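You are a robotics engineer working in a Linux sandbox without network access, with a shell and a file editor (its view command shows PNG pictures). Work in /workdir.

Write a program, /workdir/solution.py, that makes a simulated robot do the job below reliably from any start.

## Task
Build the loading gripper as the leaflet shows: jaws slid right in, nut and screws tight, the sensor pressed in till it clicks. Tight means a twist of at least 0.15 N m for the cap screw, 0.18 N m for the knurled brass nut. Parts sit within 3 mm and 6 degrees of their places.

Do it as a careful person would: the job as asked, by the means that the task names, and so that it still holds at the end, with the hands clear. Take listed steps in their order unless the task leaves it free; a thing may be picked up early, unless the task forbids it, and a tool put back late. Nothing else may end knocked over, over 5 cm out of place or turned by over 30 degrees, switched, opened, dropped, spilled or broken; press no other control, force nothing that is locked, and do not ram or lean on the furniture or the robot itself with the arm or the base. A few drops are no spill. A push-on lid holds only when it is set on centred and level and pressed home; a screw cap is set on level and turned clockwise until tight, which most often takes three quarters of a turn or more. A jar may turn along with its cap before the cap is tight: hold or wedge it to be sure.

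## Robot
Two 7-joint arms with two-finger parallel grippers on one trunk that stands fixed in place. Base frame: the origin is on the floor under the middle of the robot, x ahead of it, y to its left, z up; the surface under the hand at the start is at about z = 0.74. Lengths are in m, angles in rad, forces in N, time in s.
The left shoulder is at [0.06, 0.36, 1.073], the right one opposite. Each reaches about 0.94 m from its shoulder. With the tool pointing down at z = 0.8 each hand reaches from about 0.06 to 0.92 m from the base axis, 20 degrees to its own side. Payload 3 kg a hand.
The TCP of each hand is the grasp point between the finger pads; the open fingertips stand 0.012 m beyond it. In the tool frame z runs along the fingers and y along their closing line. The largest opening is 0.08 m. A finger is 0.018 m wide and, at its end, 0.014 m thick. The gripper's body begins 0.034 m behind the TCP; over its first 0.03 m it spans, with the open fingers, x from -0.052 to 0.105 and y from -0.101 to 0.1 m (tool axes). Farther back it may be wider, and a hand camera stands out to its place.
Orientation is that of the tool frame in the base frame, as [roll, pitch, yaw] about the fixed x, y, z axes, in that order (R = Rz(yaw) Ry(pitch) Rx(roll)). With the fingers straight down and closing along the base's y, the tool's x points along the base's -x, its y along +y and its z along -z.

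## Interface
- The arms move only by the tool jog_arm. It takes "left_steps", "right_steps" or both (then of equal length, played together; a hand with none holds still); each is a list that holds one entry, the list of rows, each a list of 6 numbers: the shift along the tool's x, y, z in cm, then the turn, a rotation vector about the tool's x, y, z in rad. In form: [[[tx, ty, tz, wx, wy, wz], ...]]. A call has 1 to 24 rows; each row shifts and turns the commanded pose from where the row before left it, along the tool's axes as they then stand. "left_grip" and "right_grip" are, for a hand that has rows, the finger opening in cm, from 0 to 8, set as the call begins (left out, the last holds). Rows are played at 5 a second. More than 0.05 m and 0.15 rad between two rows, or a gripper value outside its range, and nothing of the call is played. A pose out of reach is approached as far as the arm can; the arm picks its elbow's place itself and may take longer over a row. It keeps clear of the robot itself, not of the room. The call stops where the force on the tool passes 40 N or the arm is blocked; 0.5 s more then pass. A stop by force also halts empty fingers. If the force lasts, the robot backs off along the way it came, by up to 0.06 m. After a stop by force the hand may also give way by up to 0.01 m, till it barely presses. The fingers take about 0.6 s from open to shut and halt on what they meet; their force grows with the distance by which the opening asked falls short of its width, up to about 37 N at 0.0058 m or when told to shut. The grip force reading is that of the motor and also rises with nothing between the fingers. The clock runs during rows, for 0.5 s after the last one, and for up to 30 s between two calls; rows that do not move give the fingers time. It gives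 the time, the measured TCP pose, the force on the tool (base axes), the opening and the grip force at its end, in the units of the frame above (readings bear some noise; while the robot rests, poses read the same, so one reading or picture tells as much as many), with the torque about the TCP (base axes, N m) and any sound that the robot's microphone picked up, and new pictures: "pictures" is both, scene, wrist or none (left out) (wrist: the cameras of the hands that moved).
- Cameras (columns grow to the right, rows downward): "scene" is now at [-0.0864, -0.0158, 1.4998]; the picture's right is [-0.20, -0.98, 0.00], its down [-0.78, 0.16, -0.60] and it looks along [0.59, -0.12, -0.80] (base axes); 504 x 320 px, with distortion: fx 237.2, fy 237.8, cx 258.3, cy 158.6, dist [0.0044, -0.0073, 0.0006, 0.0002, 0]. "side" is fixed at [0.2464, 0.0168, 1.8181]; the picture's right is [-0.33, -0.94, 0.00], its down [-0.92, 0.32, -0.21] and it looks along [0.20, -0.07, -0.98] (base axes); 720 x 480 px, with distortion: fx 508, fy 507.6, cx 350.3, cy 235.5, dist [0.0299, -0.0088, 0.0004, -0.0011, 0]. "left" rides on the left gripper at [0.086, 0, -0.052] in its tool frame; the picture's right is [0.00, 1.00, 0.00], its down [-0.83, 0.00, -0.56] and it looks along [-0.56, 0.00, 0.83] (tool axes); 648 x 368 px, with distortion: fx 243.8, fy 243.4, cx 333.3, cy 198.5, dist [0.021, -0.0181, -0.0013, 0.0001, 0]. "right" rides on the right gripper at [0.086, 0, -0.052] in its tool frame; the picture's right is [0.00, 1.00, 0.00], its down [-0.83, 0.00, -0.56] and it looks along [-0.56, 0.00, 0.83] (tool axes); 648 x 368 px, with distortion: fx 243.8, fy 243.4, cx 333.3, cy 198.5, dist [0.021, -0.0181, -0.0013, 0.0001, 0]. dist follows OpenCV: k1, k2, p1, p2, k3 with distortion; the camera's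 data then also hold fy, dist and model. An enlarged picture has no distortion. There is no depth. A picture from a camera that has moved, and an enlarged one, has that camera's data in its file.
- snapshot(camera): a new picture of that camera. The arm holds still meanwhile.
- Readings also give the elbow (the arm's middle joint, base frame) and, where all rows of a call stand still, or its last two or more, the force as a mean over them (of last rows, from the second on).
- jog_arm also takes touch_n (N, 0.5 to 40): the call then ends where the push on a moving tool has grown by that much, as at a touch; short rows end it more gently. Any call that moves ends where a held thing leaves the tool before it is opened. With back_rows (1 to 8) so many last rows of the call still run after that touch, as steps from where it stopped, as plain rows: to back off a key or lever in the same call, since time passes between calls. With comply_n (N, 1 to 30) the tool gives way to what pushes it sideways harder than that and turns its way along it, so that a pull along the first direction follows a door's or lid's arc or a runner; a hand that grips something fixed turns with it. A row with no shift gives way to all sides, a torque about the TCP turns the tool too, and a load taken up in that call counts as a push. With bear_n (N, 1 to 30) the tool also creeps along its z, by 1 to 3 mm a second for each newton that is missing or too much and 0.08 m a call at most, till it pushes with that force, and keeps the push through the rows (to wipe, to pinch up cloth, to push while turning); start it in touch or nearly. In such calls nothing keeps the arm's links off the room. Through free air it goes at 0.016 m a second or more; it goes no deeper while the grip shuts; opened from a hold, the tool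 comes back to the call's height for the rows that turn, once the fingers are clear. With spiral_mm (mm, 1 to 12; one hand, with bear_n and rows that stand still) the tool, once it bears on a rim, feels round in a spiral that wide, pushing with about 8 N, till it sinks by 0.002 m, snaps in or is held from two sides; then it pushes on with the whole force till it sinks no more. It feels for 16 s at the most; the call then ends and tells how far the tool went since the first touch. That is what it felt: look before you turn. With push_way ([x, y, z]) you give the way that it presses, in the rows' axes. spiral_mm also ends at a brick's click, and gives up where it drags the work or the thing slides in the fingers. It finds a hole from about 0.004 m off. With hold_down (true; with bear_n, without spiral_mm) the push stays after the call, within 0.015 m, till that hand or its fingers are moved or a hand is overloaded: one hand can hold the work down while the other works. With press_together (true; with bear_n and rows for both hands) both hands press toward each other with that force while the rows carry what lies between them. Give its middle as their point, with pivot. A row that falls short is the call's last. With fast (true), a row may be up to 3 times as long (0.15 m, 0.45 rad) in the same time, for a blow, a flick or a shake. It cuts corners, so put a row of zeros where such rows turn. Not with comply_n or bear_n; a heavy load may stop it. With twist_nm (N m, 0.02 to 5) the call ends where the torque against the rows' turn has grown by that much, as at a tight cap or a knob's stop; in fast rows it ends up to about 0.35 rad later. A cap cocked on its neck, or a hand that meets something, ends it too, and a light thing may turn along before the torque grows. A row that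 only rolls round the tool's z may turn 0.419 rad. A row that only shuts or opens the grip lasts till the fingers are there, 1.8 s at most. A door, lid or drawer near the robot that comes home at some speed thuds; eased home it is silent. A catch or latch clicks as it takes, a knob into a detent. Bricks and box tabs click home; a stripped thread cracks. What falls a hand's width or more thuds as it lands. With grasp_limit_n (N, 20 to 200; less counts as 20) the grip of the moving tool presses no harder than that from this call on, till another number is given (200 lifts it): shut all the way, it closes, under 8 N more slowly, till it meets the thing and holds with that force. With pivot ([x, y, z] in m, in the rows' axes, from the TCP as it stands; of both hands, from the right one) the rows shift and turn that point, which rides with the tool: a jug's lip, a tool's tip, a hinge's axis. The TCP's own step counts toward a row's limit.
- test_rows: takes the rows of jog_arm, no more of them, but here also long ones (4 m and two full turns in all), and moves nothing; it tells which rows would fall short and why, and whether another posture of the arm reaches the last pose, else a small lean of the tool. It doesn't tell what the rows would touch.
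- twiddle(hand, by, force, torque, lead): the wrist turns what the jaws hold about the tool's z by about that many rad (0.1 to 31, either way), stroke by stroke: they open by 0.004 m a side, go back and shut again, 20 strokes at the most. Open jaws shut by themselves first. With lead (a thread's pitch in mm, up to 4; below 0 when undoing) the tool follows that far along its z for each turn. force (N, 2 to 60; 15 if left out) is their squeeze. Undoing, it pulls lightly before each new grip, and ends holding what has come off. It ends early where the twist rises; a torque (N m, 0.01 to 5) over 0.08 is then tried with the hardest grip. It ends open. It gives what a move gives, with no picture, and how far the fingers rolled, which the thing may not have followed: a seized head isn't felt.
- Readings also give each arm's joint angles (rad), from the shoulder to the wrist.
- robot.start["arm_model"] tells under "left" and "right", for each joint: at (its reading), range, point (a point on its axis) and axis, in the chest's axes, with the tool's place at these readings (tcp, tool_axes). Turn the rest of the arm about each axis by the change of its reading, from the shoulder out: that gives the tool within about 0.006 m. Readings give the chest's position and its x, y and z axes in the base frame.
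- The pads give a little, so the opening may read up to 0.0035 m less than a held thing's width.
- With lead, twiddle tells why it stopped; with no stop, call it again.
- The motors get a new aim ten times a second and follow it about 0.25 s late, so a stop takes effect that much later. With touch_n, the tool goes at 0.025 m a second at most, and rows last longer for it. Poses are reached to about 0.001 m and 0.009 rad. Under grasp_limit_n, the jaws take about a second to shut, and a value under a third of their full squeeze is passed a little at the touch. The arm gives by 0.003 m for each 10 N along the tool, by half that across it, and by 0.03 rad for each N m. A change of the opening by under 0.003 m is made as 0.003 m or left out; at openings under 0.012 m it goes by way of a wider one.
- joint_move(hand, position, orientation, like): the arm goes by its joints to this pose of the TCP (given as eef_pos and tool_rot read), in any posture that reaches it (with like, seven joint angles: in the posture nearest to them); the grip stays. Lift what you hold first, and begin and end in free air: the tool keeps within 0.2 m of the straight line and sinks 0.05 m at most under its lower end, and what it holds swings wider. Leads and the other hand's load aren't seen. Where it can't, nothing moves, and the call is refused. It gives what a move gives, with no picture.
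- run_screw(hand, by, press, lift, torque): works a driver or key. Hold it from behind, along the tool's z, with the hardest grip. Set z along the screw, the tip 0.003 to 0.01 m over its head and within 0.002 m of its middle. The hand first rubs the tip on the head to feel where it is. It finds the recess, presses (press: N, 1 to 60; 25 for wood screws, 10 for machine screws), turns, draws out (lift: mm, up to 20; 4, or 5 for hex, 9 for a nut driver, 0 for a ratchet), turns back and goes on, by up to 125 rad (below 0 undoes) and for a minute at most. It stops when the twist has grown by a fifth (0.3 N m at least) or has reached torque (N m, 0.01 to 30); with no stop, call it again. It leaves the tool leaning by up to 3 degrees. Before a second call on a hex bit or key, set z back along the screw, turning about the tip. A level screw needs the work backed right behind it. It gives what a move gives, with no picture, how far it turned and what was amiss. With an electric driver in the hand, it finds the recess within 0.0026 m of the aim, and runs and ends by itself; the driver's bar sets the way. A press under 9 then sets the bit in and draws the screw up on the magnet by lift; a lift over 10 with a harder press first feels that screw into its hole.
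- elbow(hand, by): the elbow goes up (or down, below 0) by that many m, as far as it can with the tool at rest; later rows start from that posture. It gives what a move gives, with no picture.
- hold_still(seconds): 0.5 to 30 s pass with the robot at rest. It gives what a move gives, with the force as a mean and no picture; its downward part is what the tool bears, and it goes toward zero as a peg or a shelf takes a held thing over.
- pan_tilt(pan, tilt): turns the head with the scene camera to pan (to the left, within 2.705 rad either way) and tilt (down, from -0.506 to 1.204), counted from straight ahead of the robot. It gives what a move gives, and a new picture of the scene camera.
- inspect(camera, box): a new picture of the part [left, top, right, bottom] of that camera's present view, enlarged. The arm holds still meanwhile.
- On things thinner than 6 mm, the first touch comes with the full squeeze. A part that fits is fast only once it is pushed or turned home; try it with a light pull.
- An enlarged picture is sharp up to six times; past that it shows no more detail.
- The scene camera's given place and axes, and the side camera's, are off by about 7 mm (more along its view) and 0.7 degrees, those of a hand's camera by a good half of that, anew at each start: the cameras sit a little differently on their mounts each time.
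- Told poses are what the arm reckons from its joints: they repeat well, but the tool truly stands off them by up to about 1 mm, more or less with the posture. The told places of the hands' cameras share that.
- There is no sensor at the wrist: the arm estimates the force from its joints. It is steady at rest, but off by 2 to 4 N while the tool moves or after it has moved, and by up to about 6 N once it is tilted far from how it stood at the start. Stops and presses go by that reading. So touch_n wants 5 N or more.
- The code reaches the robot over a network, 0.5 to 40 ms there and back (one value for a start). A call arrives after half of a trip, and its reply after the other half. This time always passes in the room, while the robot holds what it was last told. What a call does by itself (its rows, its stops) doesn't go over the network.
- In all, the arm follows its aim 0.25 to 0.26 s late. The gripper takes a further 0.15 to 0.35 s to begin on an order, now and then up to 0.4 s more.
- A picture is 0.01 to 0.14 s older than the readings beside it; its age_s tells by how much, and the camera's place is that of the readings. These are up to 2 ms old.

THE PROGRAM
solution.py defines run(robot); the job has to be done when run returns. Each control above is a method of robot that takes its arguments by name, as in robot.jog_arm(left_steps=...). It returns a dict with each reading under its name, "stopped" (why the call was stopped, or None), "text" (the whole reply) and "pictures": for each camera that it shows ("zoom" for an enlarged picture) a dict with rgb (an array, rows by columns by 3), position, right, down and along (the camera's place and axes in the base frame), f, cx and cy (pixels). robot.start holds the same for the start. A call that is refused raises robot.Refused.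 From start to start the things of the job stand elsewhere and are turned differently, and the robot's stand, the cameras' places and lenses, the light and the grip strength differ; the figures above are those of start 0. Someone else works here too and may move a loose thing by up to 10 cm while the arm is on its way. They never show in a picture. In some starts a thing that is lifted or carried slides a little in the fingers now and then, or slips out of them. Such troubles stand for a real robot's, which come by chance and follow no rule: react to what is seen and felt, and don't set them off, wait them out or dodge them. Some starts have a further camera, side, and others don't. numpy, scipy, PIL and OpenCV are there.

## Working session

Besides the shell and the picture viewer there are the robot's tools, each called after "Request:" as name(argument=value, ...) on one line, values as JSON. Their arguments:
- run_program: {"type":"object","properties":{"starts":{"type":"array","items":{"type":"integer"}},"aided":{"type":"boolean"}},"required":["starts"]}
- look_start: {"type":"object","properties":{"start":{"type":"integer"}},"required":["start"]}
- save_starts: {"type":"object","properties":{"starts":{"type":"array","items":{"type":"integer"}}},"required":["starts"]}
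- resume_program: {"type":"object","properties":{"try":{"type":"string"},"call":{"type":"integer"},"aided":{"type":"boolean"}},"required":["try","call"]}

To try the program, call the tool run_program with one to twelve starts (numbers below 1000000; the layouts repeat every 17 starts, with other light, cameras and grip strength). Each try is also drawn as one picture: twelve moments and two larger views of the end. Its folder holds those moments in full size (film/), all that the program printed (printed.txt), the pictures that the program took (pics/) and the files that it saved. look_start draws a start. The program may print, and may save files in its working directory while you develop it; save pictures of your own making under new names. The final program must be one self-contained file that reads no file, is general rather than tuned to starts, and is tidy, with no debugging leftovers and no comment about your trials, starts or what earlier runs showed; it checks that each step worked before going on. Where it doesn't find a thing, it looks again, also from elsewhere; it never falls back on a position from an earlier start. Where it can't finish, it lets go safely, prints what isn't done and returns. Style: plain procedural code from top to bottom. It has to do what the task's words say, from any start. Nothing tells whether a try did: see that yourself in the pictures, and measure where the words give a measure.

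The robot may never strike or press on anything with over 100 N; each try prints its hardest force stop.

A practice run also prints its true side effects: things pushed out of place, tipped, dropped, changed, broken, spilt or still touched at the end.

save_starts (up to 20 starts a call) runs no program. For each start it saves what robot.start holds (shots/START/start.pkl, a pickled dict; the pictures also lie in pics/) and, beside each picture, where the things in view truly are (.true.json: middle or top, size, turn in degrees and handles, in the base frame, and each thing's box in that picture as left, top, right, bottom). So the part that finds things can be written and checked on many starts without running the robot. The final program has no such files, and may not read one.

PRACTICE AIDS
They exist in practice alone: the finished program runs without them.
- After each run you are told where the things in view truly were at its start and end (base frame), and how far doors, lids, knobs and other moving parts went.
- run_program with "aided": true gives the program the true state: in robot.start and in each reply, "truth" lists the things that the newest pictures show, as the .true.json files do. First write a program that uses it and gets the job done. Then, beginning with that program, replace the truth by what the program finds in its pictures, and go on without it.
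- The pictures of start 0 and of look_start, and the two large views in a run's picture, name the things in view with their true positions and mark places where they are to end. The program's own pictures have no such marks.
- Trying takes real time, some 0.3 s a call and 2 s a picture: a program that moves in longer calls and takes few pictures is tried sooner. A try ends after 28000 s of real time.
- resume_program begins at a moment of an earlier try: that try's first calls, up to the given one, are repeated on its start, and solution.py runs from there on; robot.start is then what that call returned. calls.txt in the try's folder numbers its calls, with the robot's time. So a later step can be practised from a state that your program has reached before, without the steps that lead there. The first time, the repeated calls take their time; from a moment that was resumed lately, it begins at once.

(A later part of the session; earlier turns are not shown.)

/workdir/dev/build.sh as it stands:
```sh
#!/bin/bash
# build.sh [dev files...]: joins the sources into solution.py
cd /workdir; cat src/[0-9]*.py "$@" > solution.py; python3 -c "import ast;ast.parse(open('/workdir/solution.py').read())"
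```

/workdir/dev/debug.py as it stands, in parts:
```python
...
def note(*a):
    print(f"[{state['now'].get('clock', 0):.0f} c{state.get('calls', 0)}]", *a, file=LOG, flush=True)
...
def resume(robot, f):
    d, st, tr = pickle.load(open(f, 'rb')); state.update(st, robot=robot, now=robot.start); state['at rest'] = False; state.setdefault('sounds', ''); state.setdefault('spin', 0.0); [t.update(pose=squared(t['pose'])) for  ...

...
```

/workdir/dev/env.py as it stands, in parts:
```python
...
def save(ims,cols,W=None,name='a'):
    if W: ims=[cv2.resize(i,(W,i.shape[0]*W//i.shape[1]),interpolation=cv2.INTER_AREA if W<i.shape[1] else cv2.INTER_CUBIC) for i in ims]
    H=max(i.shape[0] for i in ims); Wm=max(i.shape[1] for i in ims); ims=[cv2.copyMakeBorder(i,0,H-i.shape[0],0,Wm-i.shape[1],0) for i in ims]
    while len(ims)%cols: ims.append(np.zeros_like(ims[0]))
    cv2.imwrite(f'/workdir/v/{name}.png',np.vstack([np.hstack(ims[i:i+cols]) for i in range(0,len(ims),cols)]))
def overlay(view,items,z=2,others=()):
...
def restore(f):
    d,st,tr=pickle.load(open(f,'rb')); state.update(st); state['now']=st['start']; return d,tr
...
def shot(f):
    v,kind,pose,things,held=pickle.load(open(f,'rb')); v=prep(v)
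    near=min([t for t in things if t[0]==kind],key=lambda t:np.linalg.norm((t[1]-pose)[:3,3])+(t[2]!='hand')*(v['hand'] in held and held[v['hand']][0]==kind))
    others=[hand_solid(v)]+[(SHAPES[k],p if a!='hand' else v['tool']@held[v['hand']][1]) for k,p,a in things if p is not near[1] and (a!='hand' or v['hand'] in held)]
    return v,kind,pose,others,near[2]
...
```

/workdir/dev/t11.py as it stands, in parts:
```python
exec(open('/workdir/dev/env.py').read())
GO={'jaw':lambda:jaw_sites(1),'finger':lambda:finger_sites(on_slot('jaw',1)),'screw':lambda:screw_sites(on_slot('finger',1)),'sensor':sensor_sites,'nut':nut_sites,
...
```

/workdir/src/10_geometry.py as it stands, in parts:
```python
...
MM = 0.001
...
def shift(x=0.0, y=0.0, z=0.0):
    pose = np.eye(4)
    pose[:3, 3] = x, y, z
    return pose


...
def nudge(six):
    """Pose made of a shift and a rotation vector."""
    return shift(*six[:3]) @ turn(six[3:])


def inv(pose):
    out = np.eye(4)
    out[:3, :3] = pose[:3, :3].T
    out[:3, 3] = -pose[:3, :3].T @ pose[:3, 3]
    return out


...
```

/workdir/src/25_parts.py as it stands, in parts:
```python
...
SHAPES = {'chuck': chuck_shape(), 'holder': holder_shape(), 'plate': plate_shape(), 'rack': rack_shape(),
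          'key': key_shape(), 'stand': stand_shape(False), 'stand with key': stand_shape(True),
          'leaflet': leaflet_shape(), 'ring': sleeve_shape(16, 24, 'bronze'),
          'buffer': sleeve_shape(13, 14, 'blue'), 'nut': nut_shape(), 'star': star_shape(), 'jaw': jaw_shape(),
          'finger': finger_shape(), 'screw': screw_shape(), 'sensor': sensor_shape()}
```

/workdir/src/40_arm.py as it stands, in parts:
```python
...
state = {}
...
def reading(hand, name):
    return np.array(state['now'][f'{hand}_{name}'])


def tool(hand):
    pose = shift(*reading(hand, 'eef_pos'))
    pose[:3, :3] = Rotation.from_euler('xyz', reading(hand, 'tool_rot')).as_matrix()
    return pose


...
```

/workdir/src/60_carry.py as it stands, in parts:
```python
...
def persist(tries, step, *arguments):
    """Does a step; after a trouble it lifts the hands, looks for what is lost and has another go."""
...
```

```bash
cd /workdir && sed -n '632,700p' runs/037_start3/log.txt | cut -c1-170; ls runs/037_start3/s10[2-4]*.jpg
```

```text
[1553 c1022]   base stand [0. 0. 0. 0. 0. 0.] 0.0
[1553 c1022] TROUBLE the stand is not where it was
[1556 c1023]   creep [ 0.243 -0.316  0.177  2.     0.     0.   ] [ 1.1 -1.5 -2.1] 
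[1565 c1028] found stand [ 0.784 -0.242  0.76 ] 27 0.82
[1565 c1029]   held [  2.947   0.031   4.429   1.065 -44.602  -2.832] 0.71 0.93 71.3
[1565 c1029] onward key right to stand 1.93
[1571 c1032]   base stand [0. 0. 0. 0. 0. 0.] 0.0
[1571 c1032] TROUBLE the stand is not where it was
[1574 c1033]   creep [-0.573  0.005 -0.203  0.     0.     0.   ] [ 0.5 -1.3 -1.7] 
[1581 c1037] found stand [ 0.784 -0.242  0.76 ] 27 0.94
[1581 c1038]   held [ 0.051  0.029  0.037 -1.624  1.064  0.257] 0.97 0.97 71.3
[1581 c1038] onward key right to stand 1.93
[1587 c1041]   base stand [0. 0. 0. 0. 0. 0.] 0.0
[1587 c1041] TROUBLE the stand is not where it was
[1589 c1042]   creep [-0.344  0.345  0.82  -2.     0.    -0.   ] [ 1.1 -1.8 -1.6] 
[1595 c1046] found stand [ 0.785 -0.242  0.76 ] 27 0.93
[1595 c1047]   held [-0.023  0.011  0.057 -0.559  1.16   0.68 ] 0.98 0.98 71.3
[1595 c1047] onward key right to stand 1.93
[1601 c1050]   base stand [0. 0. 0. 0. 0. 0.] 0.0
[1601 c1050] TROUBLE the stand is not where it was
[1603 c1051]   creep [-0.651  0.403 -0.27   0.    -2.     0.007] [ 1.2 -2.  -1.6] 
[1609 c1055] found stand [ 0.784 -0.242  0.76 ] 27 0.94
[1609 c1056]   held [ 0.042 -0.007  0.031 -0.925  0.277  0.992] 0.98 0.98 71.3
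[1609 c1056] onward key right to stand 1.93
[1615 c1059]   base stand [0. 0. 0. 0. 0. 0.] 0.0
[1615 c1059] TROUBLE the stand is not where it was
[1618 c1060]   creep [-0.19   0.175 -0.688  0.    -2.     0.011] [ 0.6 -1.4 -1.3] 
[1624 c1064] found stand [ 0.785 -0.242  0.76 ] 27 0.93
[1628 c1065] put down key [ 0.42  -0.09   0.756] [ 0.354 -0.23  -0.906] [-0.007 -0.998  0.066]
[1640 c1068]   creep [-1.319 -0.001  5.151  0.274 -4.668 -1.847] [-1.1 -0.8  3. ] stopped in row 5 (right hand): the force on the tool changed
[1641 c1069]   creep [-1.296  0.221  5.161  0.274 -4.668 -1.847] [ 0.6 -1.1  2.8] stopped in row 4 (right hand): the force on the tool changed
[1649 c1075] found key [ 0.461 -0.117  0.747] 57 0.91
[1649 c1075] plan key right to stand 8.8 [ 0.461 -0.117  0.747] tilts [27, 60] grip [ 0.    -6.928 99.4  ]
[1655 c1079]   sight key [ 0.859 -1.284 -0.438 -5.057  0.987 -1.552] 0.86
[1657 c1080]   arrive 0 [-0.21   0.018 -0.48   0.194 -5.052 -2.926]
[1658 c1082]   sight key [-0.569 -0.432 -0.076 -5.473  0.748  0.706] 0.9
[1658 c1083]   arrive 0 [-0.321  0.147 -0.182 -1.7    2.426 -0.861]
[1660 c1084]   creep [-0.295  0.038  0.136 -1.7    2.426 -0.861] [ 0.4 -1.1  1.9] 
[1661 c1085]   creep [-0.09   0.259 -0.209 -1.7    2.426 -0.861] [ 0.8 -1.4  1.9] 
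[1663 c1086]   grip 71.3 38.8 [ 0.5 -1.7  1.9]
[1666 c1089]   held [-0.209  0.048  0.666 -7.17  35.814 -3.939] 0.94 0.94 71.3
[1671 c1092]   base stand [0. 0. 0. 0. 0. 0.] 0.0
[1671 c1092] TROUBLE the stand is not where it was
[1676 c1095] found stand [ 0.784 -0.242  0.76 ] 27 0.93
[1676 c1096]   held [ 2.954 -0.026  3.17   2.856 20.816  2.38 ] 0.79 0.95 71.3
[1676 c1096] onward key right to stand 2.04
[1682 c1099]   base stand [0. 0. 0. 0. 0. 0.] 0.0
[1682 c1099] TROUBLE the stand is not where it was
[1684 c1100]   creep [ 0.214 -0.269  0.907  1.293 -0.    -0.451] [ 1.5 -1.1 -1.4] 
[1690 c1104] found stand [ 0.784 -0.243  0.76 ] 27 0.93
[1690 c1105]   held [ 3.796  0.     3.066  3.085 96.321  2.962] 0.77 0.94 71.3
[1690 c1105] onward key right to stand 2.33
[1696 c1108]   base stand [0. 0. 0. 0. 0. 0.] 0.0
[1696 c1108] TROUBLE the stand is not where it was
[1699 c1109]   creep [ 0.133  0.195 -0.065  0.138  0.003 -0.73 ] [ 1.3 -1.6 -1.5] 
[1705 c1113] found stand [ 0.785 -0.242  0.76 ] 27 0.93
[1705 c1114]   held [ 0.026  0.026  0.048 -0.958  2.053  0.85 ] 0.98 0.98 71.3
[1705 c1114] onward key right to stand 2.34
[1711 c1117]   base stand [0. 0. 0. 0. 0. 0.] 0.0
[1711 c1117] TROUBLE the stand is not where it was
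runs/037_start3/s1022.jpg
runs/037_start3/s1029.jpg
runs/037_start3/s1032.jpg
runs/037_start3/s1038.jpg
runs/037_start3/s1041.jpg
runs/037_start3/s1047.jpg
```

View /workdir/runs/037_start3/film.png

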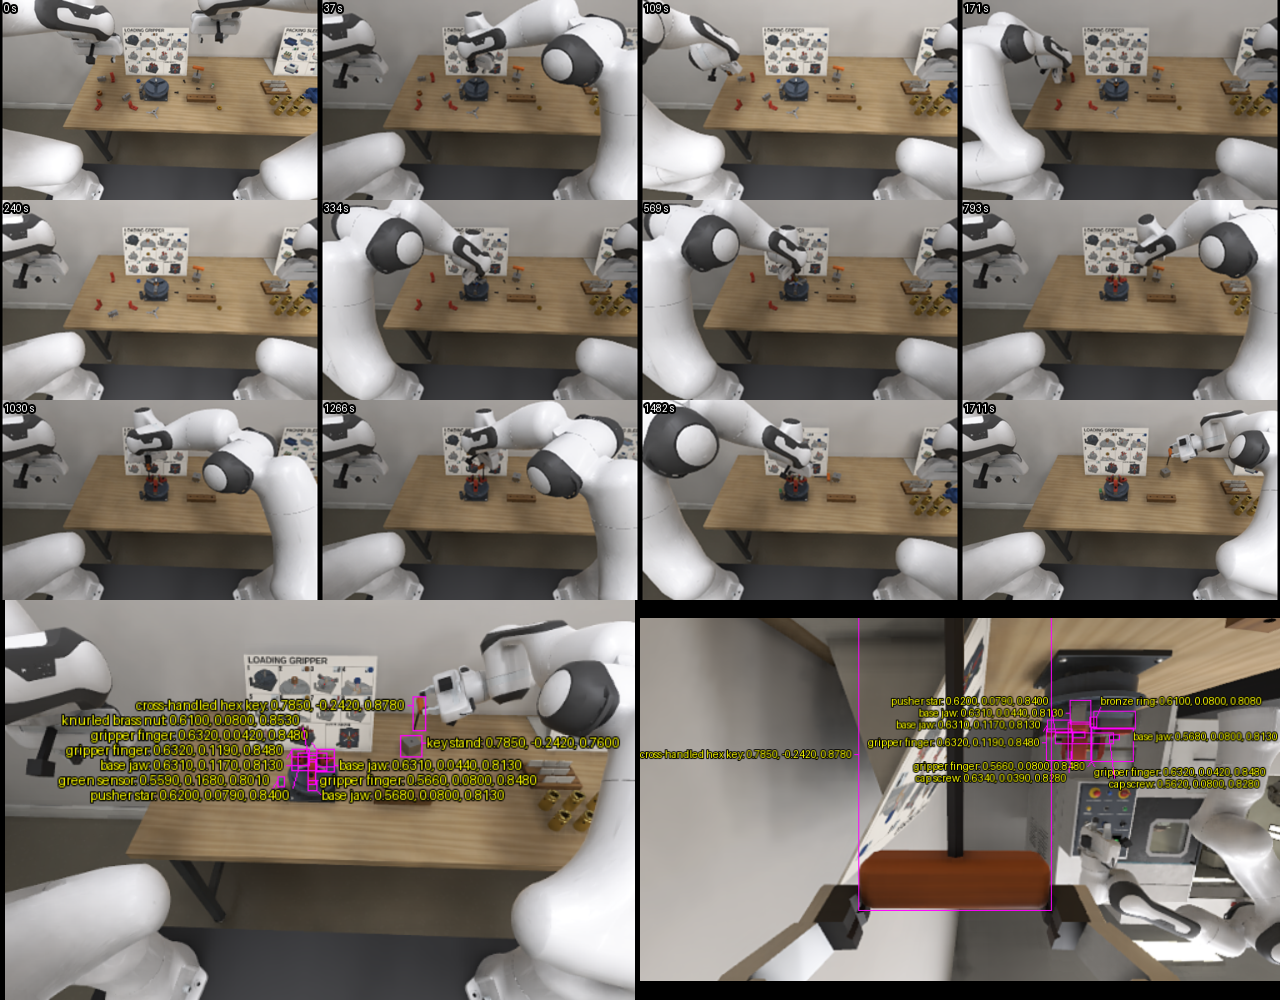

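```bash
cd /workdir && ls runs/037_start3/pics | tail -90 | tr '\n' ' '; sed -n '984,1030p' runs/037_start3/calls.txt | cut -c1-150
```

```text
805_zoom.json 805_zoom.png 806_zoom.json 806_zoom.png 810_zoom.json 810_zoom.png 811_zoom.json 811_zoom.png 812_zoom.json 812_zoom.png 813_zoom.json 813_zoom.png 814_zoom.json 814_zoom.png 835_zoom.json 835_zoom.png 836_zoom.json 836_zoom.png 837_zoom.json 837_zoom.png 857_zoom.json 857_zoom.png 858_zoom.json 858_zoom.png 869_zoom.json 869_zoom.png 870_zoom.json 870_zoom.png 871_zoom.json 871_zoom.png 872_zoom.json 872_zoom.png 876_zoom.json 876_zoom.png 877_zoom.json 877_zoom.png 878_zoom.json 878_zoom.png 879_zoom.json 879_zoom.png 880_zoom.json 880_zoom.png 881_zoom.json 881_zoom.png 882_zoom.json 882_zoom.png 906_zoom.json 906_zoom.png 907_zoom.json 907_zoom.png 908_zoom.json 908_zoom.png 935_zoom.json 935_zoom.png 936_zoom.json 936_zoom.png 937_zoom.json 937_zoom.png 938_zoom.json 938_zoom.png 943_zoom.json 943_zoom.png 948_zoom.json 948_zoom.png 949_zoom.json 949_zoom.png 952_zoom.json 952_zoom.png 966_zoom.json 966_zoom.png 967_zoom.json 967_zoom.png 972_zoom.json 972_zoom.png 973_zoom.json 973_zoom.png 976_zoom.json 976_zoom.png 981_zoom.json 981_zoom.png 982_zoom.json 982_zoom.png 987_zoom.json 987_zoom.png 988_zoom.json 988_zoom.png 991_zoom.json 991_zoom.png 998_zoom.json 998_zoom.png 984 1498.0 s joint_move
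985 1499.0 s hold_still
986 1499.0 s inspect
987 1499.1 s inspect
988 1501.1 s jog_arm
989 1502.1 s hold_still
990 1502.1 s inspect
991 1502.9 s jog_arm
992 1504.2 s jog_arm
993 1505.3 s jog_arm
994 1507.1 s jog_arm
995 1509.8 s jog_arm
996 1512.5 s joint_move
997 1517.8 s jog_arm
998 1522.9 s jog_arm
999 1524.4 s jog_arm
1000 1525.5 s jog_arm
1001 1526.5 s jog_arm
1002 1528.0 s jog_arm
1003 1530.5 s joint_move
1004 1531.5 s hold_still
1005 1531.5 s inspect
1006 1534.6 s joint_move
1007 1535.6 s hold_still
1008 1535.6 s inspect
1009 1535.7 s inspect
1010 1537.3 s jog_arm
1011 1538.3 s hold_still
1012 1538.3 s inspect
1013 1539.2 s jog_arm
1014 1540.5 s jog_arm
1015 1541.8 s jog_arm
1016 1543.4 s jog_arm
1017 1546.1 s jog_arm
1018 1547.1 s hold_still
1019 1547.1 s inspect
1020 1552.4 s joint_move
1021 1553.4 s hold_still
1022 1553.4 s inspect
1023 1555.8 s jog_arm
1024 1557.1 s jog_arm
1025 1561.0 s joint_move
1026 1564.3 s joint_move
1027 1565.3 s hold_still
1028 1565.3 s inspect
1029 1565.7 s inspect
1030 1570.2 s joint_move
```

```bash
cd /workdir && ls runs/037_start3/pics | grep png | sort -n | tail -42 | head -22 | tr '\n' ' '; python3 - <<'EOF'
import cv2,glob,numpy as np
exec(open('/workdir/dev/env.py').read())
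fs=sorted(glob.glob('runs/037_start3/pics/*.png'),key=lambda f:int(f.split('/')[-1].split('_')[0]))
pick=[f for f in fs if 985<=int(f.split('/')[-1].split('_')[0])<=1031]
print(pick)
ims=[cv2.putText(cv2.imread(f),f.split('/')[-1][:4],(5,25),0,0.8,(0,255,255),2) for f in pick]
save(ims[:12],3,430)
EOF
```

```text
1029_zoom.png 1033_zoom.png 1034_zoom.png 1037_zoom.png 1038_zoom.png 1042_zoom.png 1043_zoom.png 1046_zoom.png 1061_zoom.png 1064_zoom.png 1065_zoom.png 1068_zoom.png 1075_zoom.png 1078_zoom.png 1085_zoom.png 1086_zoom.png 1089_zoom.png 1094_zoom.png 1095_zoom.png 1098_zoom.png 1103_zoom.png 1104_zoom.png ['runs/037_start3/pics/987_zoom.png', 'runs/037_start3/pics/988_zoom.png', 'runs/037_start3/pics/991_zoom.png', 'runs/037_start3/pics/998_zoom.png', 'runs/037_start3/pics/1002_zoom.png', 'runs/037_start3/pics/1003_zoom.png', 'runs/037_start3/pics/1004_zoom.png', 'runs/037_start3/pics/1013_zoom.png', 'runs/037_start3/pics/1014_zoom.png', 'runs/037_start3/pics/1017_zoom.png', 'runs/037_start3/pics/1023_zoom.png', 'runs/037_start3/pics/1024_zoom.png', 'runs/037_start3/pics/1027_zoom.png', 'runs/037_start3/pics/1028_zoom.png', 'runs/037_start3/pics/1029_zoom.png']
```

View /workdir/v/a.png

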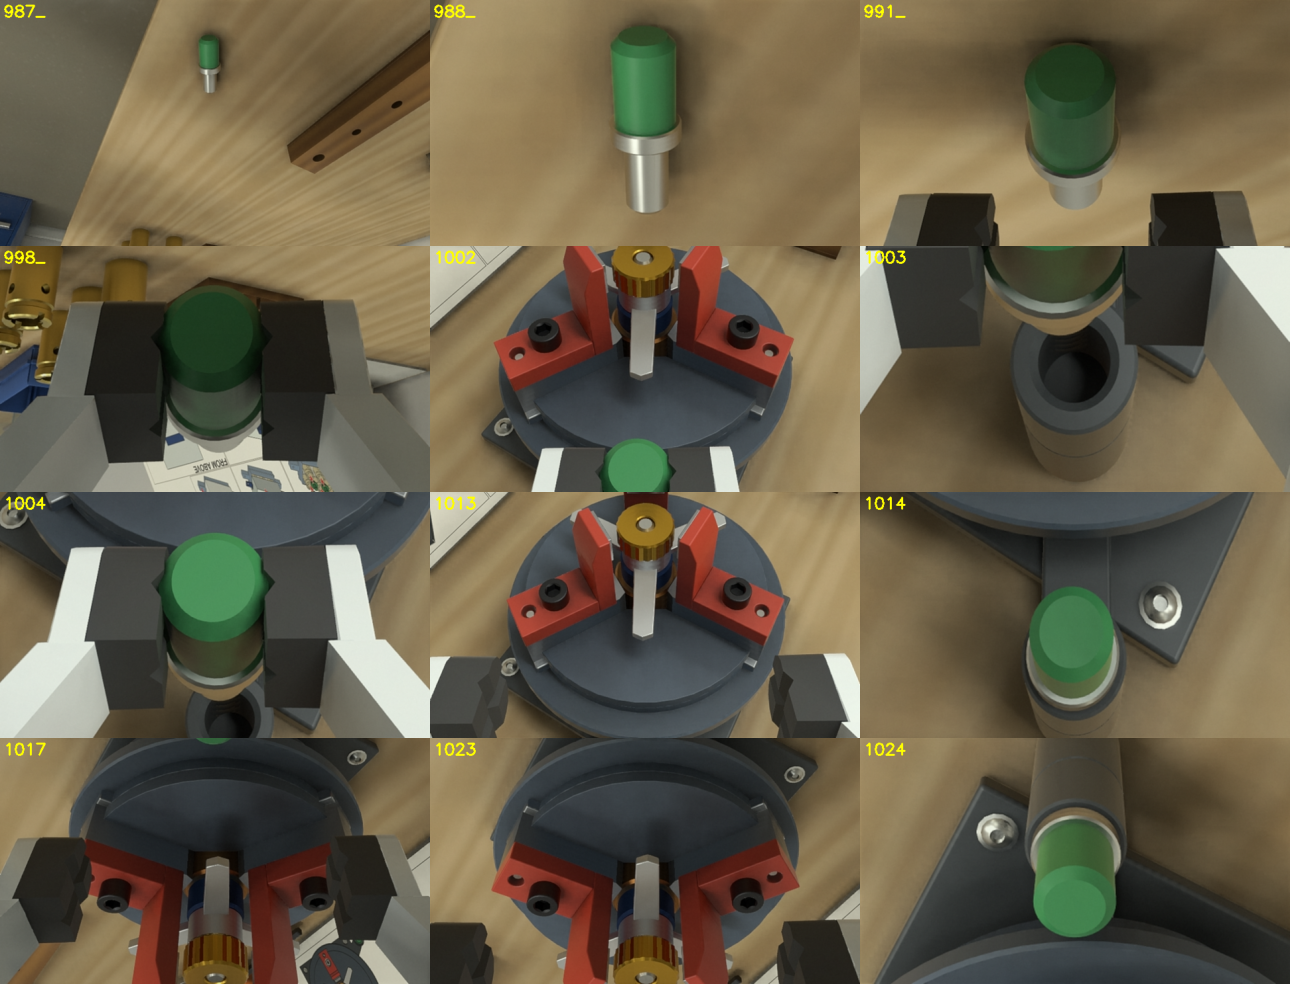

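```bash
cd /workdir && python3 - <<'EOF'
import cv2,glob,numpy as np
exec(open('/workdir/dev/env.py').read())
pick=[f'runs/037_start3/pics/{n}_zoom.png' for n in (1042,1043,1046,1061,1064,1075,1078,1085)]
ims=[cv2.putText(cv2.imread(f),f.split('/')[-1][:4],(5,25),0,0.8,(0,255,255),2) for f in pick]
save(ims,4,330)
EOF
```

```text
(no output)
```

View /workdir/v/a.png

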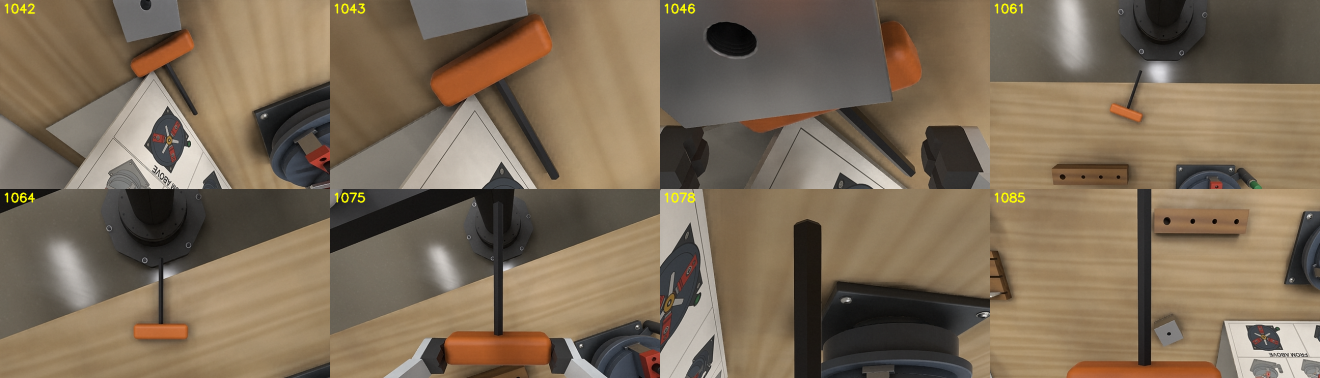

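```bash
cd /workdir && cat > dev/e40.py <<'EOF'

logged_call = call
def call(name, **a):
    r = logged_call(name, **a)
    if name in ('jog_arm', 'joint_move'):
        s = state['robot'].snapshot(camera='scene')
        note('   truth', name, tool('right')[:3, 3], reading('right', 'joint angles'), [(t['name'], t['centre']) for t in s.get('truth', []) if 'key' in t['name']])
    return r
def run(robot):
    resume(robot, '/workdir/runs/037_start3/checking_the_jaws.pkl'); state['calls'] = 982
    try: persist(1, return_key)
    except Trouble as t: print(t)
EOF
dev/build.sh dev/debug.py dev/e40.py
```

```text
(no output)
```

Request:
resume_program(try="037_start3", call=982, aided=true)

```text
start 3: the program ran to its end; ended at 1555 s after 64 calls; force stops 0; side effects: gripper key is still touched; picture: runs/038_start3/film.png
truly, at the start (base frame, m): base jaw middle [0.641, 0.177, 0.757], turned -14.0 degrees; gripper finger middle [0.715, 0.382, 0.765], turned -167.0 degrees; base jaw middle [0.559, 0.26, 0.757], turned 139.0 degrees; gripper finger middle [0.485, 0.207, 0.765], turned -114.0 degrees; base jaw middle [0.713, 0.456, 0.757], turned -78.0 degrees; gripper finger middle [0.484, 0.412, 0.765], turned 161.0 degrees; bronze ring middle [0.586, 0.434, 0.752], turned 11.0 degrees; blue buffer middle [0.705, 0.208, 0.747], turned 62.0 degrees; pusher star middle [0.455, 0.095, 0.747], turned 0.0 degrees; cap screw middle [0.71, -0.098, 0.745], turned -106.0 degrees; cap screw middle [0.611, -0.043, 0.745], turned 132.0 degrees; cap screw middle [0.647, -0.183, 0.745], turned -136.0 degrees; knurled brass nut middle [0.498, -0.29, 0.746], turned -168.0 degrees; green sensor middle [0.67, -0.275, 0.749], turned -92.0 degrees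; cross-handled hex key middle [0.735, -0.178, 0.798], turned -107.0 degrees; screw rack middle [0.56, -0.19, 0.754], turned -90.0 degrees
truly, at the end (base frame, m): base jaw middle [0.631, 0.044, 0.813], turned -61.0 degrees; gripper finger middle [0.566, 0.08, 0.848], turned 180.0 degrees; base jaw middle [0.631, 0.117, 0.813], turned 59.0 degrees; gripper finger middle [0.632, 0.042, 0.848], turned -61.0 degrees; base jaw middle [0.568, 0.08, 0.813], turned -180.0 degrees; gripper finger middle [0.632, 0.119, 0.848], turned 59.0 degrees; bronze ring middle [0.61, 0.08, 0.808], turned -28.0 degrees; blue buffer middle [0.61, 0.08, 0.827], turned -31.0 degrees; pusher star middle [0.62, 0.079, 0.84], turned -92.0 degrees; cap screw middle [0.634, 0.039, 0.828], turned 16.0 degrees; cap screw middle [0.634, 0.122, 0.828], turned -30.0 degrees; cap screw middle [0.562, 0.08, 0.828], turned 21.0 degrees; knurled brass nut middle [0.61, 0.08, 0.853], turned -138.0 degrees; green sensor middle [0.559, 0.168, 0.801], turned -8.0 degrees; cross-handled hex key middle [0.735, -0.18, 0.878], turned -167.0 degrees; key stand middle [0.738, -0.188, 0.76], turned -103.0 degrees
Trouble: the stand is not where it was.
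1 goes have failed
```

```bash
cd /workdir && cut -c1-260 runs/038_start3/log.txt
```

```text
[1489 c982] clearing key right 3.57 3.57 [ 0.751 -0.084  0.746] 0.062 10 26
[1495 c983]    truth joint_move [ 0.361 -0.47   1.08 ] [-0.335 -0.747 -0.012  2.719 -0.01   1.168 -0.342] []
[1499 c984]    truth joint_move [ 0.753 -0.126  0.93 ] [ 0.267  0.642  0.045  1.541  0.126  0.833 -0.824] [('key stand', [0.735, -0.178, 0.76]), ('cross-handled hex key', [0.751, -0.084, 0.749])]
[1500 c987]   sight key [-1.957 -0.492 -0.285 -6.205 26.008  6.338] 0.75
[1502 c988]    truth jog_arm [ 0.752 -0.126  0.781] [ 0.26   0.899  0.063  1.52   0.131  0.59  -0.831] [('cross-handled hex key', [0.751, -0.084, 0.749]), ('key stand', [0.735, -0.178, 0.76])]
[1502 c988]   arrive 0 [ 0.097 -0.119  0.812  3.253  1.054  0.317]
[1503 c990]   sight key [-1.523 -1.513  0.914 -9.97  19.55   4.011] 0.74
[1504 c991]    truth jog_arm [ 0.751 -0.128  0.777] [ 0.255  0.901  0.066  1.532  0.14   0.564 -0.826] [('cross-handled hex key', [0.751, -0.084, 0.749]), ('key stand', [0.735, -0.178, 0.76])]
[1504 c991]   arrive 0 [-0.691  0.464  0.346  1.645  1.768  2.659]
[1505 c992]    truth jog_arm [ 0.751 -0.127  0.766] [ 0.255  0.922  0.068  1.522  0.14   0.552 -0.827] [('cross-handled hex key', [0.751, -0.084, 0.749]), ('key stand', [0.735, -0.178, 0.76])]
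[1505 c992]   creep [-0.737  0.103  0.071  1.645  1.768  2.659] [0.4 0.2 1.1] 
[1506 c993]    truth jog_arm [ 0.751 -0.127  0.764] [ 0.255  0.929  0.068  1.518  0.14   0.55  -0.827] [('cross-handled hex key', [0.751, -0.084, 0.749]), ('key stand', [0.735, -0.178, 0.76])]
[1506 c993]   creep [-0.283  0.334  0.387  1.645  1.768  2.659] [ 0.4 -0.3  1.2] 
[1508 c994]    truth jog_arm [ 0.751 -0.127  0.765] [ 0.253  0.925  0.07   1.52   0.14   0.55  -0.829] [('cross-handled hex key', [0.716, -0.104, 0.749]), ('key stand', [0.738, -0.188, 0.76])]
[1508 c994]   grip 19.2 39.1 [ 0.2 -0.7  1.9]
[1511 c995]    truth jog_arm [ 0.752 -0.126  0.93 ] [ 0.274  0.63   0.037  1.567  0.145  0.798 -0.796] [('cross-handled hex key', [0.716, -0.103, 0.914]), ('key stand', [0.738, -0.188, 0.76])]
[1514 c996]    truth joint_move [ 0.419 -0.09   0.872] [ 0.592  0.07   0.068  2.649  0.316  0.293 -0.857] [('cross-handled hex key', [0.38, -0.075, 0.856])]
[1514 c996] put down key [ 0.42  -0.09   0.754] [ 0.059  0.163 -0.985] [-0.    -0.998  0.061]
[1519 c997]    truth jog_arm [ 0.42  -0.089  0.814] [ 0.543  0.258  0.143  2.618  0.435  0.133 -0.967] [('cross-handled hex key', [0.38, -0.074, 0.798])]
[1524 c998]    truth jog_arm [ 0.42  -0.089  0.765] [ 0.456  0.431  0.232  2.573  0.468 -0.002 -1.026] [('cross-handled hex key', [0.381, -0.074, 0.749])]
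[1524 c998]   creep [ 3.04   0.312  9.941  3.044  2.473 -3.085] [ 1.1 -0.7  1.1] stopped in row 22 (right hand): the force on the tool change
[1526 c999]    truth jog_arm [ 0.42  -0.089  0.765] [ 0.454  0.431  0.234  2.573  0.468 -0.002 -1.026] [('cross-handled hex key', [0.381, -0.074, 0.749])]
[1526 c999]   creep [ 3.235  0.244  9.904  3.042  3.473 -3.083] [ 0.6 -0.5  1. ] stopped in row 3 (right hand): the force on the tool changed
[1526 c1000]    truth jog_arm [ 0.42  -0.089  0.765] [ 0.454  0.431  0.234  2.573  0.468 -0.002 -1.026] [('cross-handled hex key', [0.381, -0.073, 0.749])]
[1528 c1001]    truth jog_arm [ 0.419 -0.089  0.785] [ 0.478  0.358  0.211  2.597  0.459  0.049 -1.005] [('cross-handled hex key', [0.381, -0.073, 0.749])]
[1529 c1002]    truth jog_arm [ 0.418 -0.088  0.93 ] [ 0.583 -0.098  0.063  2.646  0.22   0.461 -0.764] [('cross-handled hex key', [0.381, -0.073, 0.749])]
[1532 c1003]    truth joint_move [ 0.412 -0.047  1.11 ] [ 0.515 -0.089  0.12   2.039  0.218  1.478  0.586] [('cross-handled hex key', [0.381, -0.073, 0.749])]
[1533 c1005] found key [ 0.38  -0.074  0.746] -110 0.7
[1533 c1005] plan key right to stand 8.88 [ 0.38  -0.074  0.746] tilts [27, 60] grip [ 0.    -6.928 99.4  ]
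[1536 c1006]    truth joint_move [ 0.424 -0.09   0.93 ] [0.445 0.096 0.072 2.32  0.396 1.072 0.62 ] [('cross-handled hex key', [0.381, -0.073, 0.749])]
[1537 c1009]   sight key [-0.529 -1.409  0.191 -3.744 -5.446 -1.182] 0.82
[1539 c1010]    truth jog_arm [ 0.424 -0.089  0.782] [0.489 0.443 0.056 2.299 0.49  0.77  0.469] [('cross-handled hex key', [0.381, -0.073, 0.749])]
[1539 c1010]   arrive 0 [-0.305 -0.283 -0.321  1.127 -1.619  3.323]
[1540 c1012]   sight key [-0.488 -0.081 -0.268 -6.229  0.287  2.066] 0.88
[1541 c1013]    truth jog_arm [ 0.424 -0.088  0.777] [0.49  0.456 0.058 2.297 0.494 0.759 0.466] [('cross-handled hex key', [0.381, -0.073, 0.749])]
[1541 c1013]   arrive 0 [-0.191 -0.247 -0.206 -0.813  6.607  2.544]
[1542 c1014]    truth jog_arm [ 0.424 -0.089  0.759] [0.483 0.504 0.065 2.276 0.503 0.738 0.452] [('cross-handled hex key', [0.381, -0.073, 0.749])]
[1542 c1014]   creep [ 0.181  0.095 -0.426 -3.097 -2.389  0.75 ] [ 0.5 -1.1  0.8] 
[1544 c1015]    truth jog_arm [ 0.424 -0.089  0.756] [0.483 0.513 0.065 2.274 0.506 0.731 0.449] [('cross-handled hex key', [0.381, -0.073, 0.749])]
[1544 c1015]   creep [ 0.22  -0.222 -0.518 -3.097 -2.389  0.75 ] [ 0.6 -0.7  0.9] 
[1545 c1016]    truth jog_arm [ 0.424 -0.089  0.756] [0.483 0.515 0.065 2.274 0.506 0.731 0.449] [('cross-handled hex key', [0.381, -0.073, 0.749])]
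[1545 c1016]   grip 71.3 38.4 [ 0.6 -0.5  1. ]
[1548 c1017]    truth jog_arm [ 0.424 -0.089  0.929] [0.476 0.105 0.04  2.309 0.396 1.084 0.613] [('cross-handled hex key', [0.381, -0.074, 0.922])]
[1549 c1019]   held [-0.318 -0.019  0.282 -5.142 39.852 -0.03 ] 0.87 0.87 71.3
[1554 c1020]    truth joint_move [ 0.736 -0.184  0.925] [-0.073  0.798  0.127  1.417  0.949  1.367 -2.185] [('cross-handled hex key', [0.735, -0.18, 0.878]), ('key stand', [0.738, -0.188, 0.76])]
[1555 c1022]   base stand [0. 0. 0. 0. 0. 0.] 0.0
[1555 c1022] TROUBLE the stand is not where it was
```

```bash
cd /workdir && cat > dev/e41.py <<'EOF'

def run(robot):
    for cam in ('scene', 'right'):
        print([(t['name'], t['centre']) for t in robot.snapshot(camera=cam).get('truth', []) if 'key' in t['name']])
EOF
dev/build.sh dev/debug.py dev/e41.py
```

```text
(no output)
```

Request:
resume_program(try="037_start3", call=1006, aided=true)

```text
start 3: the program ran to its end; ended at 1535 s after 2 calls; force stops 0; side effects: gripper key stand was pushed out of place; picture: runs/039_start3/film.png
truly, at the start (base frame, m): base jaw middle [0.641, 0.177, 0.757], turned -14.0 degrees; gripper finger middle [0.715, 0.382, 0.765], turned -167.0 degrees; base jaw middle [0.559, 0.26, 0.757], turned 139.0 degrees; gripper finger middle [0.485, 0.207, 0.765], turned -114.0 degrees; base jaw middle [0.713, 0.456, 0.757], turned -78.0 degrees; gripper finger middle [0.484, 0.412, 0.765], turned 161.0 degrees; bronze ring middle [0.586, 0.434, 0.752], turned 11.0 degrees; blue buffer middle [0.705, 0.208, 0.747], turned 62.0 degrees; pusher star middle [0.455, 0.095, 0.747], turned 0.0 degrees; cap screw middle [0.71, -0.098, 0.745], turned -106.0 degrees; cap screw middle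 [0.611, -0.043, 0.745], turned 132.0 degrees; cap screw middle [0.647, -0.183, 0.745], turned -136.0 degrees; knurled brass nut middle [0.498, -0.29, 0.746], turned -168.0 degrees; green sensor middle [0.67, -0.275, 0.749], turned -92.0 degrees; cross-handled hex key middle [0.735, -0.178, 0.798], turned -107.0 degrees; screw rack middle [0.56, -0.19, 0.754], turned -90.0 degrees
truly, at the end (base frame, m): base jaw middle [0.631, 0.044, 0.813], turned -61.0 degrees; gripper finger middle [0.566, 0.08, 0.848], turned 180.0 degrees; base jaw middle [0.631, 0.117, 0.813], turned 59.0 degrees; gripper finger middle [0.632, 0.042, 0.848], turned -61.0 degrees; base jaw middle [0.568, 0.08, 0.813], turned -180.0 degrees; gripper finger middle [0.632, 0.119, 0.848], turned 59.0 degrees; bronze ring middle [0.61, 0.08, 0.808], turned -28.0 degrees; blue buffer middle [0.61, 0.08, 0.827], turned -31.0 degrees; pusher star middle [0.62, 0.079, 0.84], turned -92.0 degrees; cap screw middle [0.634, 0.039, 0.828], turned 16.0 degrees; cap screw middle [0.634, 0.122, 0.828], turned -30.0 degrees; cap screw middle [0.562, 0.08, 0.828], turned 21.0 degrees; knurled brass nut middle [0.61, 0.08, 0.853], turned -138.0 degrees; green sensor middle [0.559, 0.168, 0.801], turned -8.0 degrees; screw rack middle [0.56, -0.19, 0.754], turned -90.0 degrees; cross-handled hex key middle [0.674, -0.093, 0.749], turned 59.0 degrees
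[('cross-handled hex key', [0.674, -0.093, 0.749])]
[('cross-handled hex key', [0.674, -0.093, 0.749])]
```

```bash
cd /workdir && sed -n '278,284p;297,303p;306,313p;336,341p' runs/037_start8/log.txt | cut -c1-200; python3 - <<'EOF'
import cv2
exec(open('/workdir/dev/env.py').read())
save([cv2.imread(f'runs/037_start8/s{n:04d}.jpg') for n in (418+3,435,436,459,460,784)],3,430)
EOF
```

```text
[701 c435]   slider finger [ 0.091 -0.092 -0.111  0.105 -0.574 -1.67 ] 0.74
[701 c436]   held [ 0.313  0.007 -0.178  1.065 -0.962  1.88 ] 0.93 0.93 12.0
[703 c437]   arrive 0 [-0.646  0.151 -0.224 -0.273 -0.219 -1.734]
[705 c438]   creep [-1.728  0.265  0.302  0.598 -0.211 -2.225] [ 1.  -1.4  5.1] 
[707 c439]   creep [-5.163  0.666  1.733 -0.906 -5.192 -4.232] [ 1.7 -1.9 12.4] 
[707 c439] TROUBLE it does not go home
[709 c440]   creep [ 4.45  -0.917 -1.488  1.512  6.978  2.035] [ 0.5 -1.7  0.9] 
[728 c459]   base rack [ 0.853 -1.024  0.312  0.045 -0.26  -2.973] 0.98
[728 c460]   held [ -0.152  -0.039   0.203   0.097 -10.142  -0.008] 0.92 0.92 12.0
[730 c461]   arrive 0 [ 0.063  0.313 -0.37  -1.078  1.044  3.812]
[732 c462]   creep [ 0.037  0.563 -0.205  0.922  1.041  3.813] [ 0.1 -0.5  1.6] 
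[734 c463]   creep [-3.101  0.898  1.76   2.41  -2.916  1.776] [-1.1 -1.4  9.8] 
[734 c463] TROUBLE it does not go down
[736 c464]   creep [ 2.932 -0.463 -1.938 -3.495  3.955  2.035] [-1.  -0.5 -1.2] 
[741 c470]   base rack [-0.167 -0.234  0.153 -0.031 -0.226  1.398] 0.95
[741 c471]   held [-0.14   0.005  0.077  0.638  0.545  1.16 ] 0.92 0.92 12.0
[743 c472]   arrive 0 [ 0.467  0.046 -0.551 -0.352 -0.724  2.204]
[746 c473]   creep [ 0.271  0.037 -0.08   1.65   1.274  2.251] [0.3 1.  0.8] 
[747 c474]   creep [-3.108  0.269  2.068  1.65   1.274  2.251] [-0.1  0.7  2. ] stopped in row 2 (right hand): the force on the tool changed
[748 c475]   creep [-2.972  0.111  1.69  -2.742 -0.631 -3.143] [ 0.   0.6 11.1] 
[748 c475] TROUBLE it does not go down
[751 c476]   creep [ 2.88  -0.288 -1.616  1.76   1.959  2.951] [-0.4 -0.3 -1.2] 
[805 c515]   held [ 0.62   0.004 -0.358  0.545 -0.509  0.92 ] 0.96 0.96 12.0
[807 c516]   arrive 0 [-0.033 -0.192 -0.05  -2.881  0.945 -0.515]
[810 c517]   creep [-0.419 -0.633  0.08  -2.881  1.945 -0.506] [-0.7  1.1 -0.4] 
[811 c518]   creep [-0.039 -0.508 -0.064 -2.881  1.945 -0.506] [ 0.9  0.1 -0.8] 
[815 c523]   body [ 0.019  0.152 -0.182 -0.    -0.     2.224] 0.95
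[815 c524]   fitted screw [-0.349 -0.198 -0.254 -0.953 -4.003  0.   ] 0.98
```

View /workdir/v/a.png

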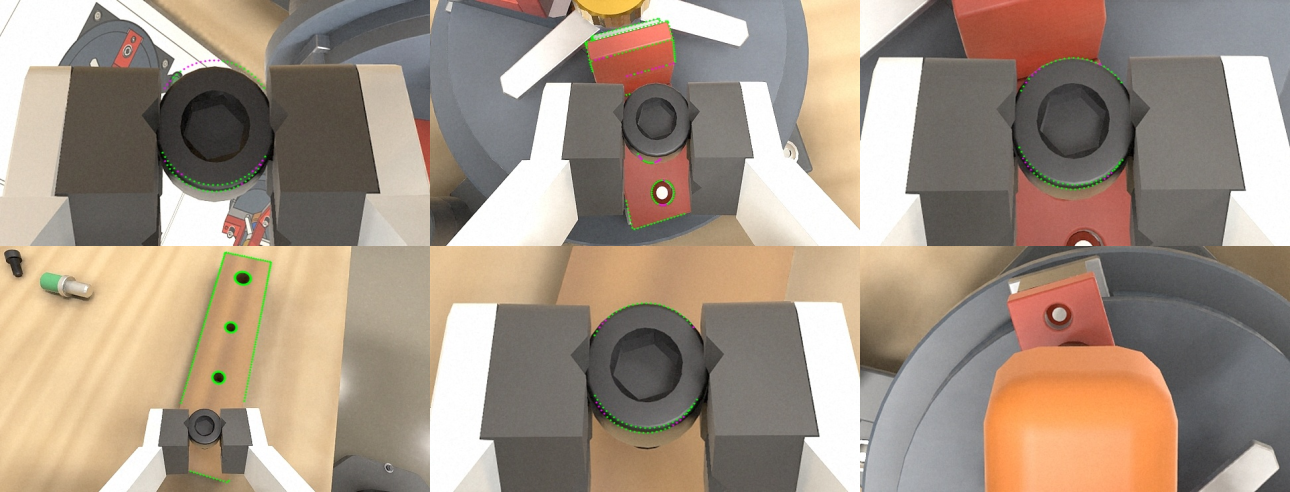

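```bash
cd /workdir && python3 - <<'EOF'
exec(open('/workdir/dev/env.py').read())
restore('runs/037_start8/screw0.pkl')
ims=[]
for n,ch in ((421,[0.244,0.085,-1.033,-0.774,94.255,-1.869]),(501,[0.964,-0.05,-1.059,1.174,9.588,2.033])):
    v,kind,pose,others,at=shot(f'runs/037_start8/s{n:04d}.pkl')
    pads=v['tool']@shift(z=7*MM); old=inv(pads@nudge(np.array(ch)*MM)@inv(pads))@pose
    print(inv(v['tool'])@old)
    for p in (old,pose):
        im=overlay(v,[(SHAPES[kind],p)],2,others); ims.append(im[:,300:1000])
save(ims,4,330)
EOF
```

```text
[[ 0.383 -0.     0.924 -0.02 ]
 [ 0.    -1.    -0.     0.   ]
 [ 0.924  0.    -0.383  0.018]
 [ 0.     0.     0.     1.   ]]
[[-0.5    0.     0.866 -0.018]
 [-0.     1.    -0.     0.   ]
 [-0.866 -0.    -0.5    0.02 ]
 [ 0.     0.     0.     1.   ]]
```

View /workdir/v/a.png

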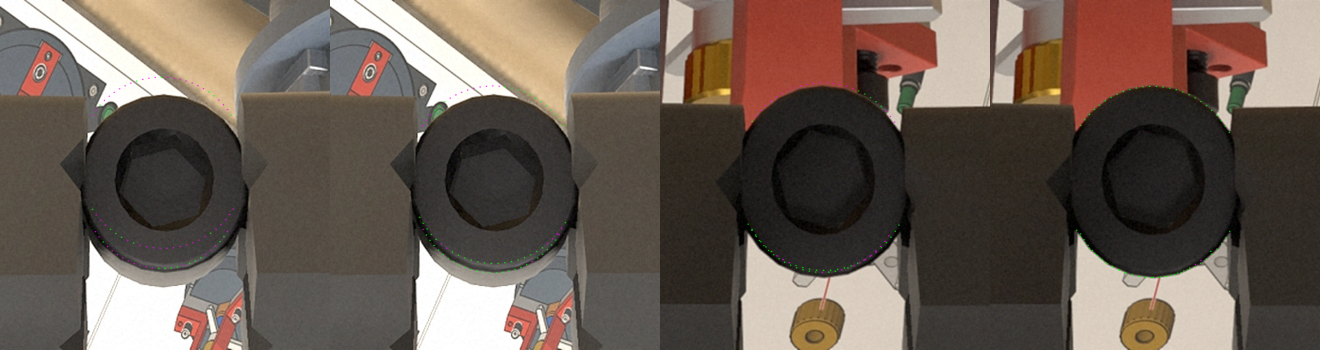

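```bash
cd /workdir && python3 - <<'EOF'
exec(open('/workdir/dev/env.py').read())
ims=[cv2.imread(f'runs/037_start3/s{n:04d}.jpg') for n in (594,596,804 if os.path.exists('runs/037_start3/s0804.jpg') else 805,817)]
save(ims,2,648)
EOF
```

```text
(no output)
```

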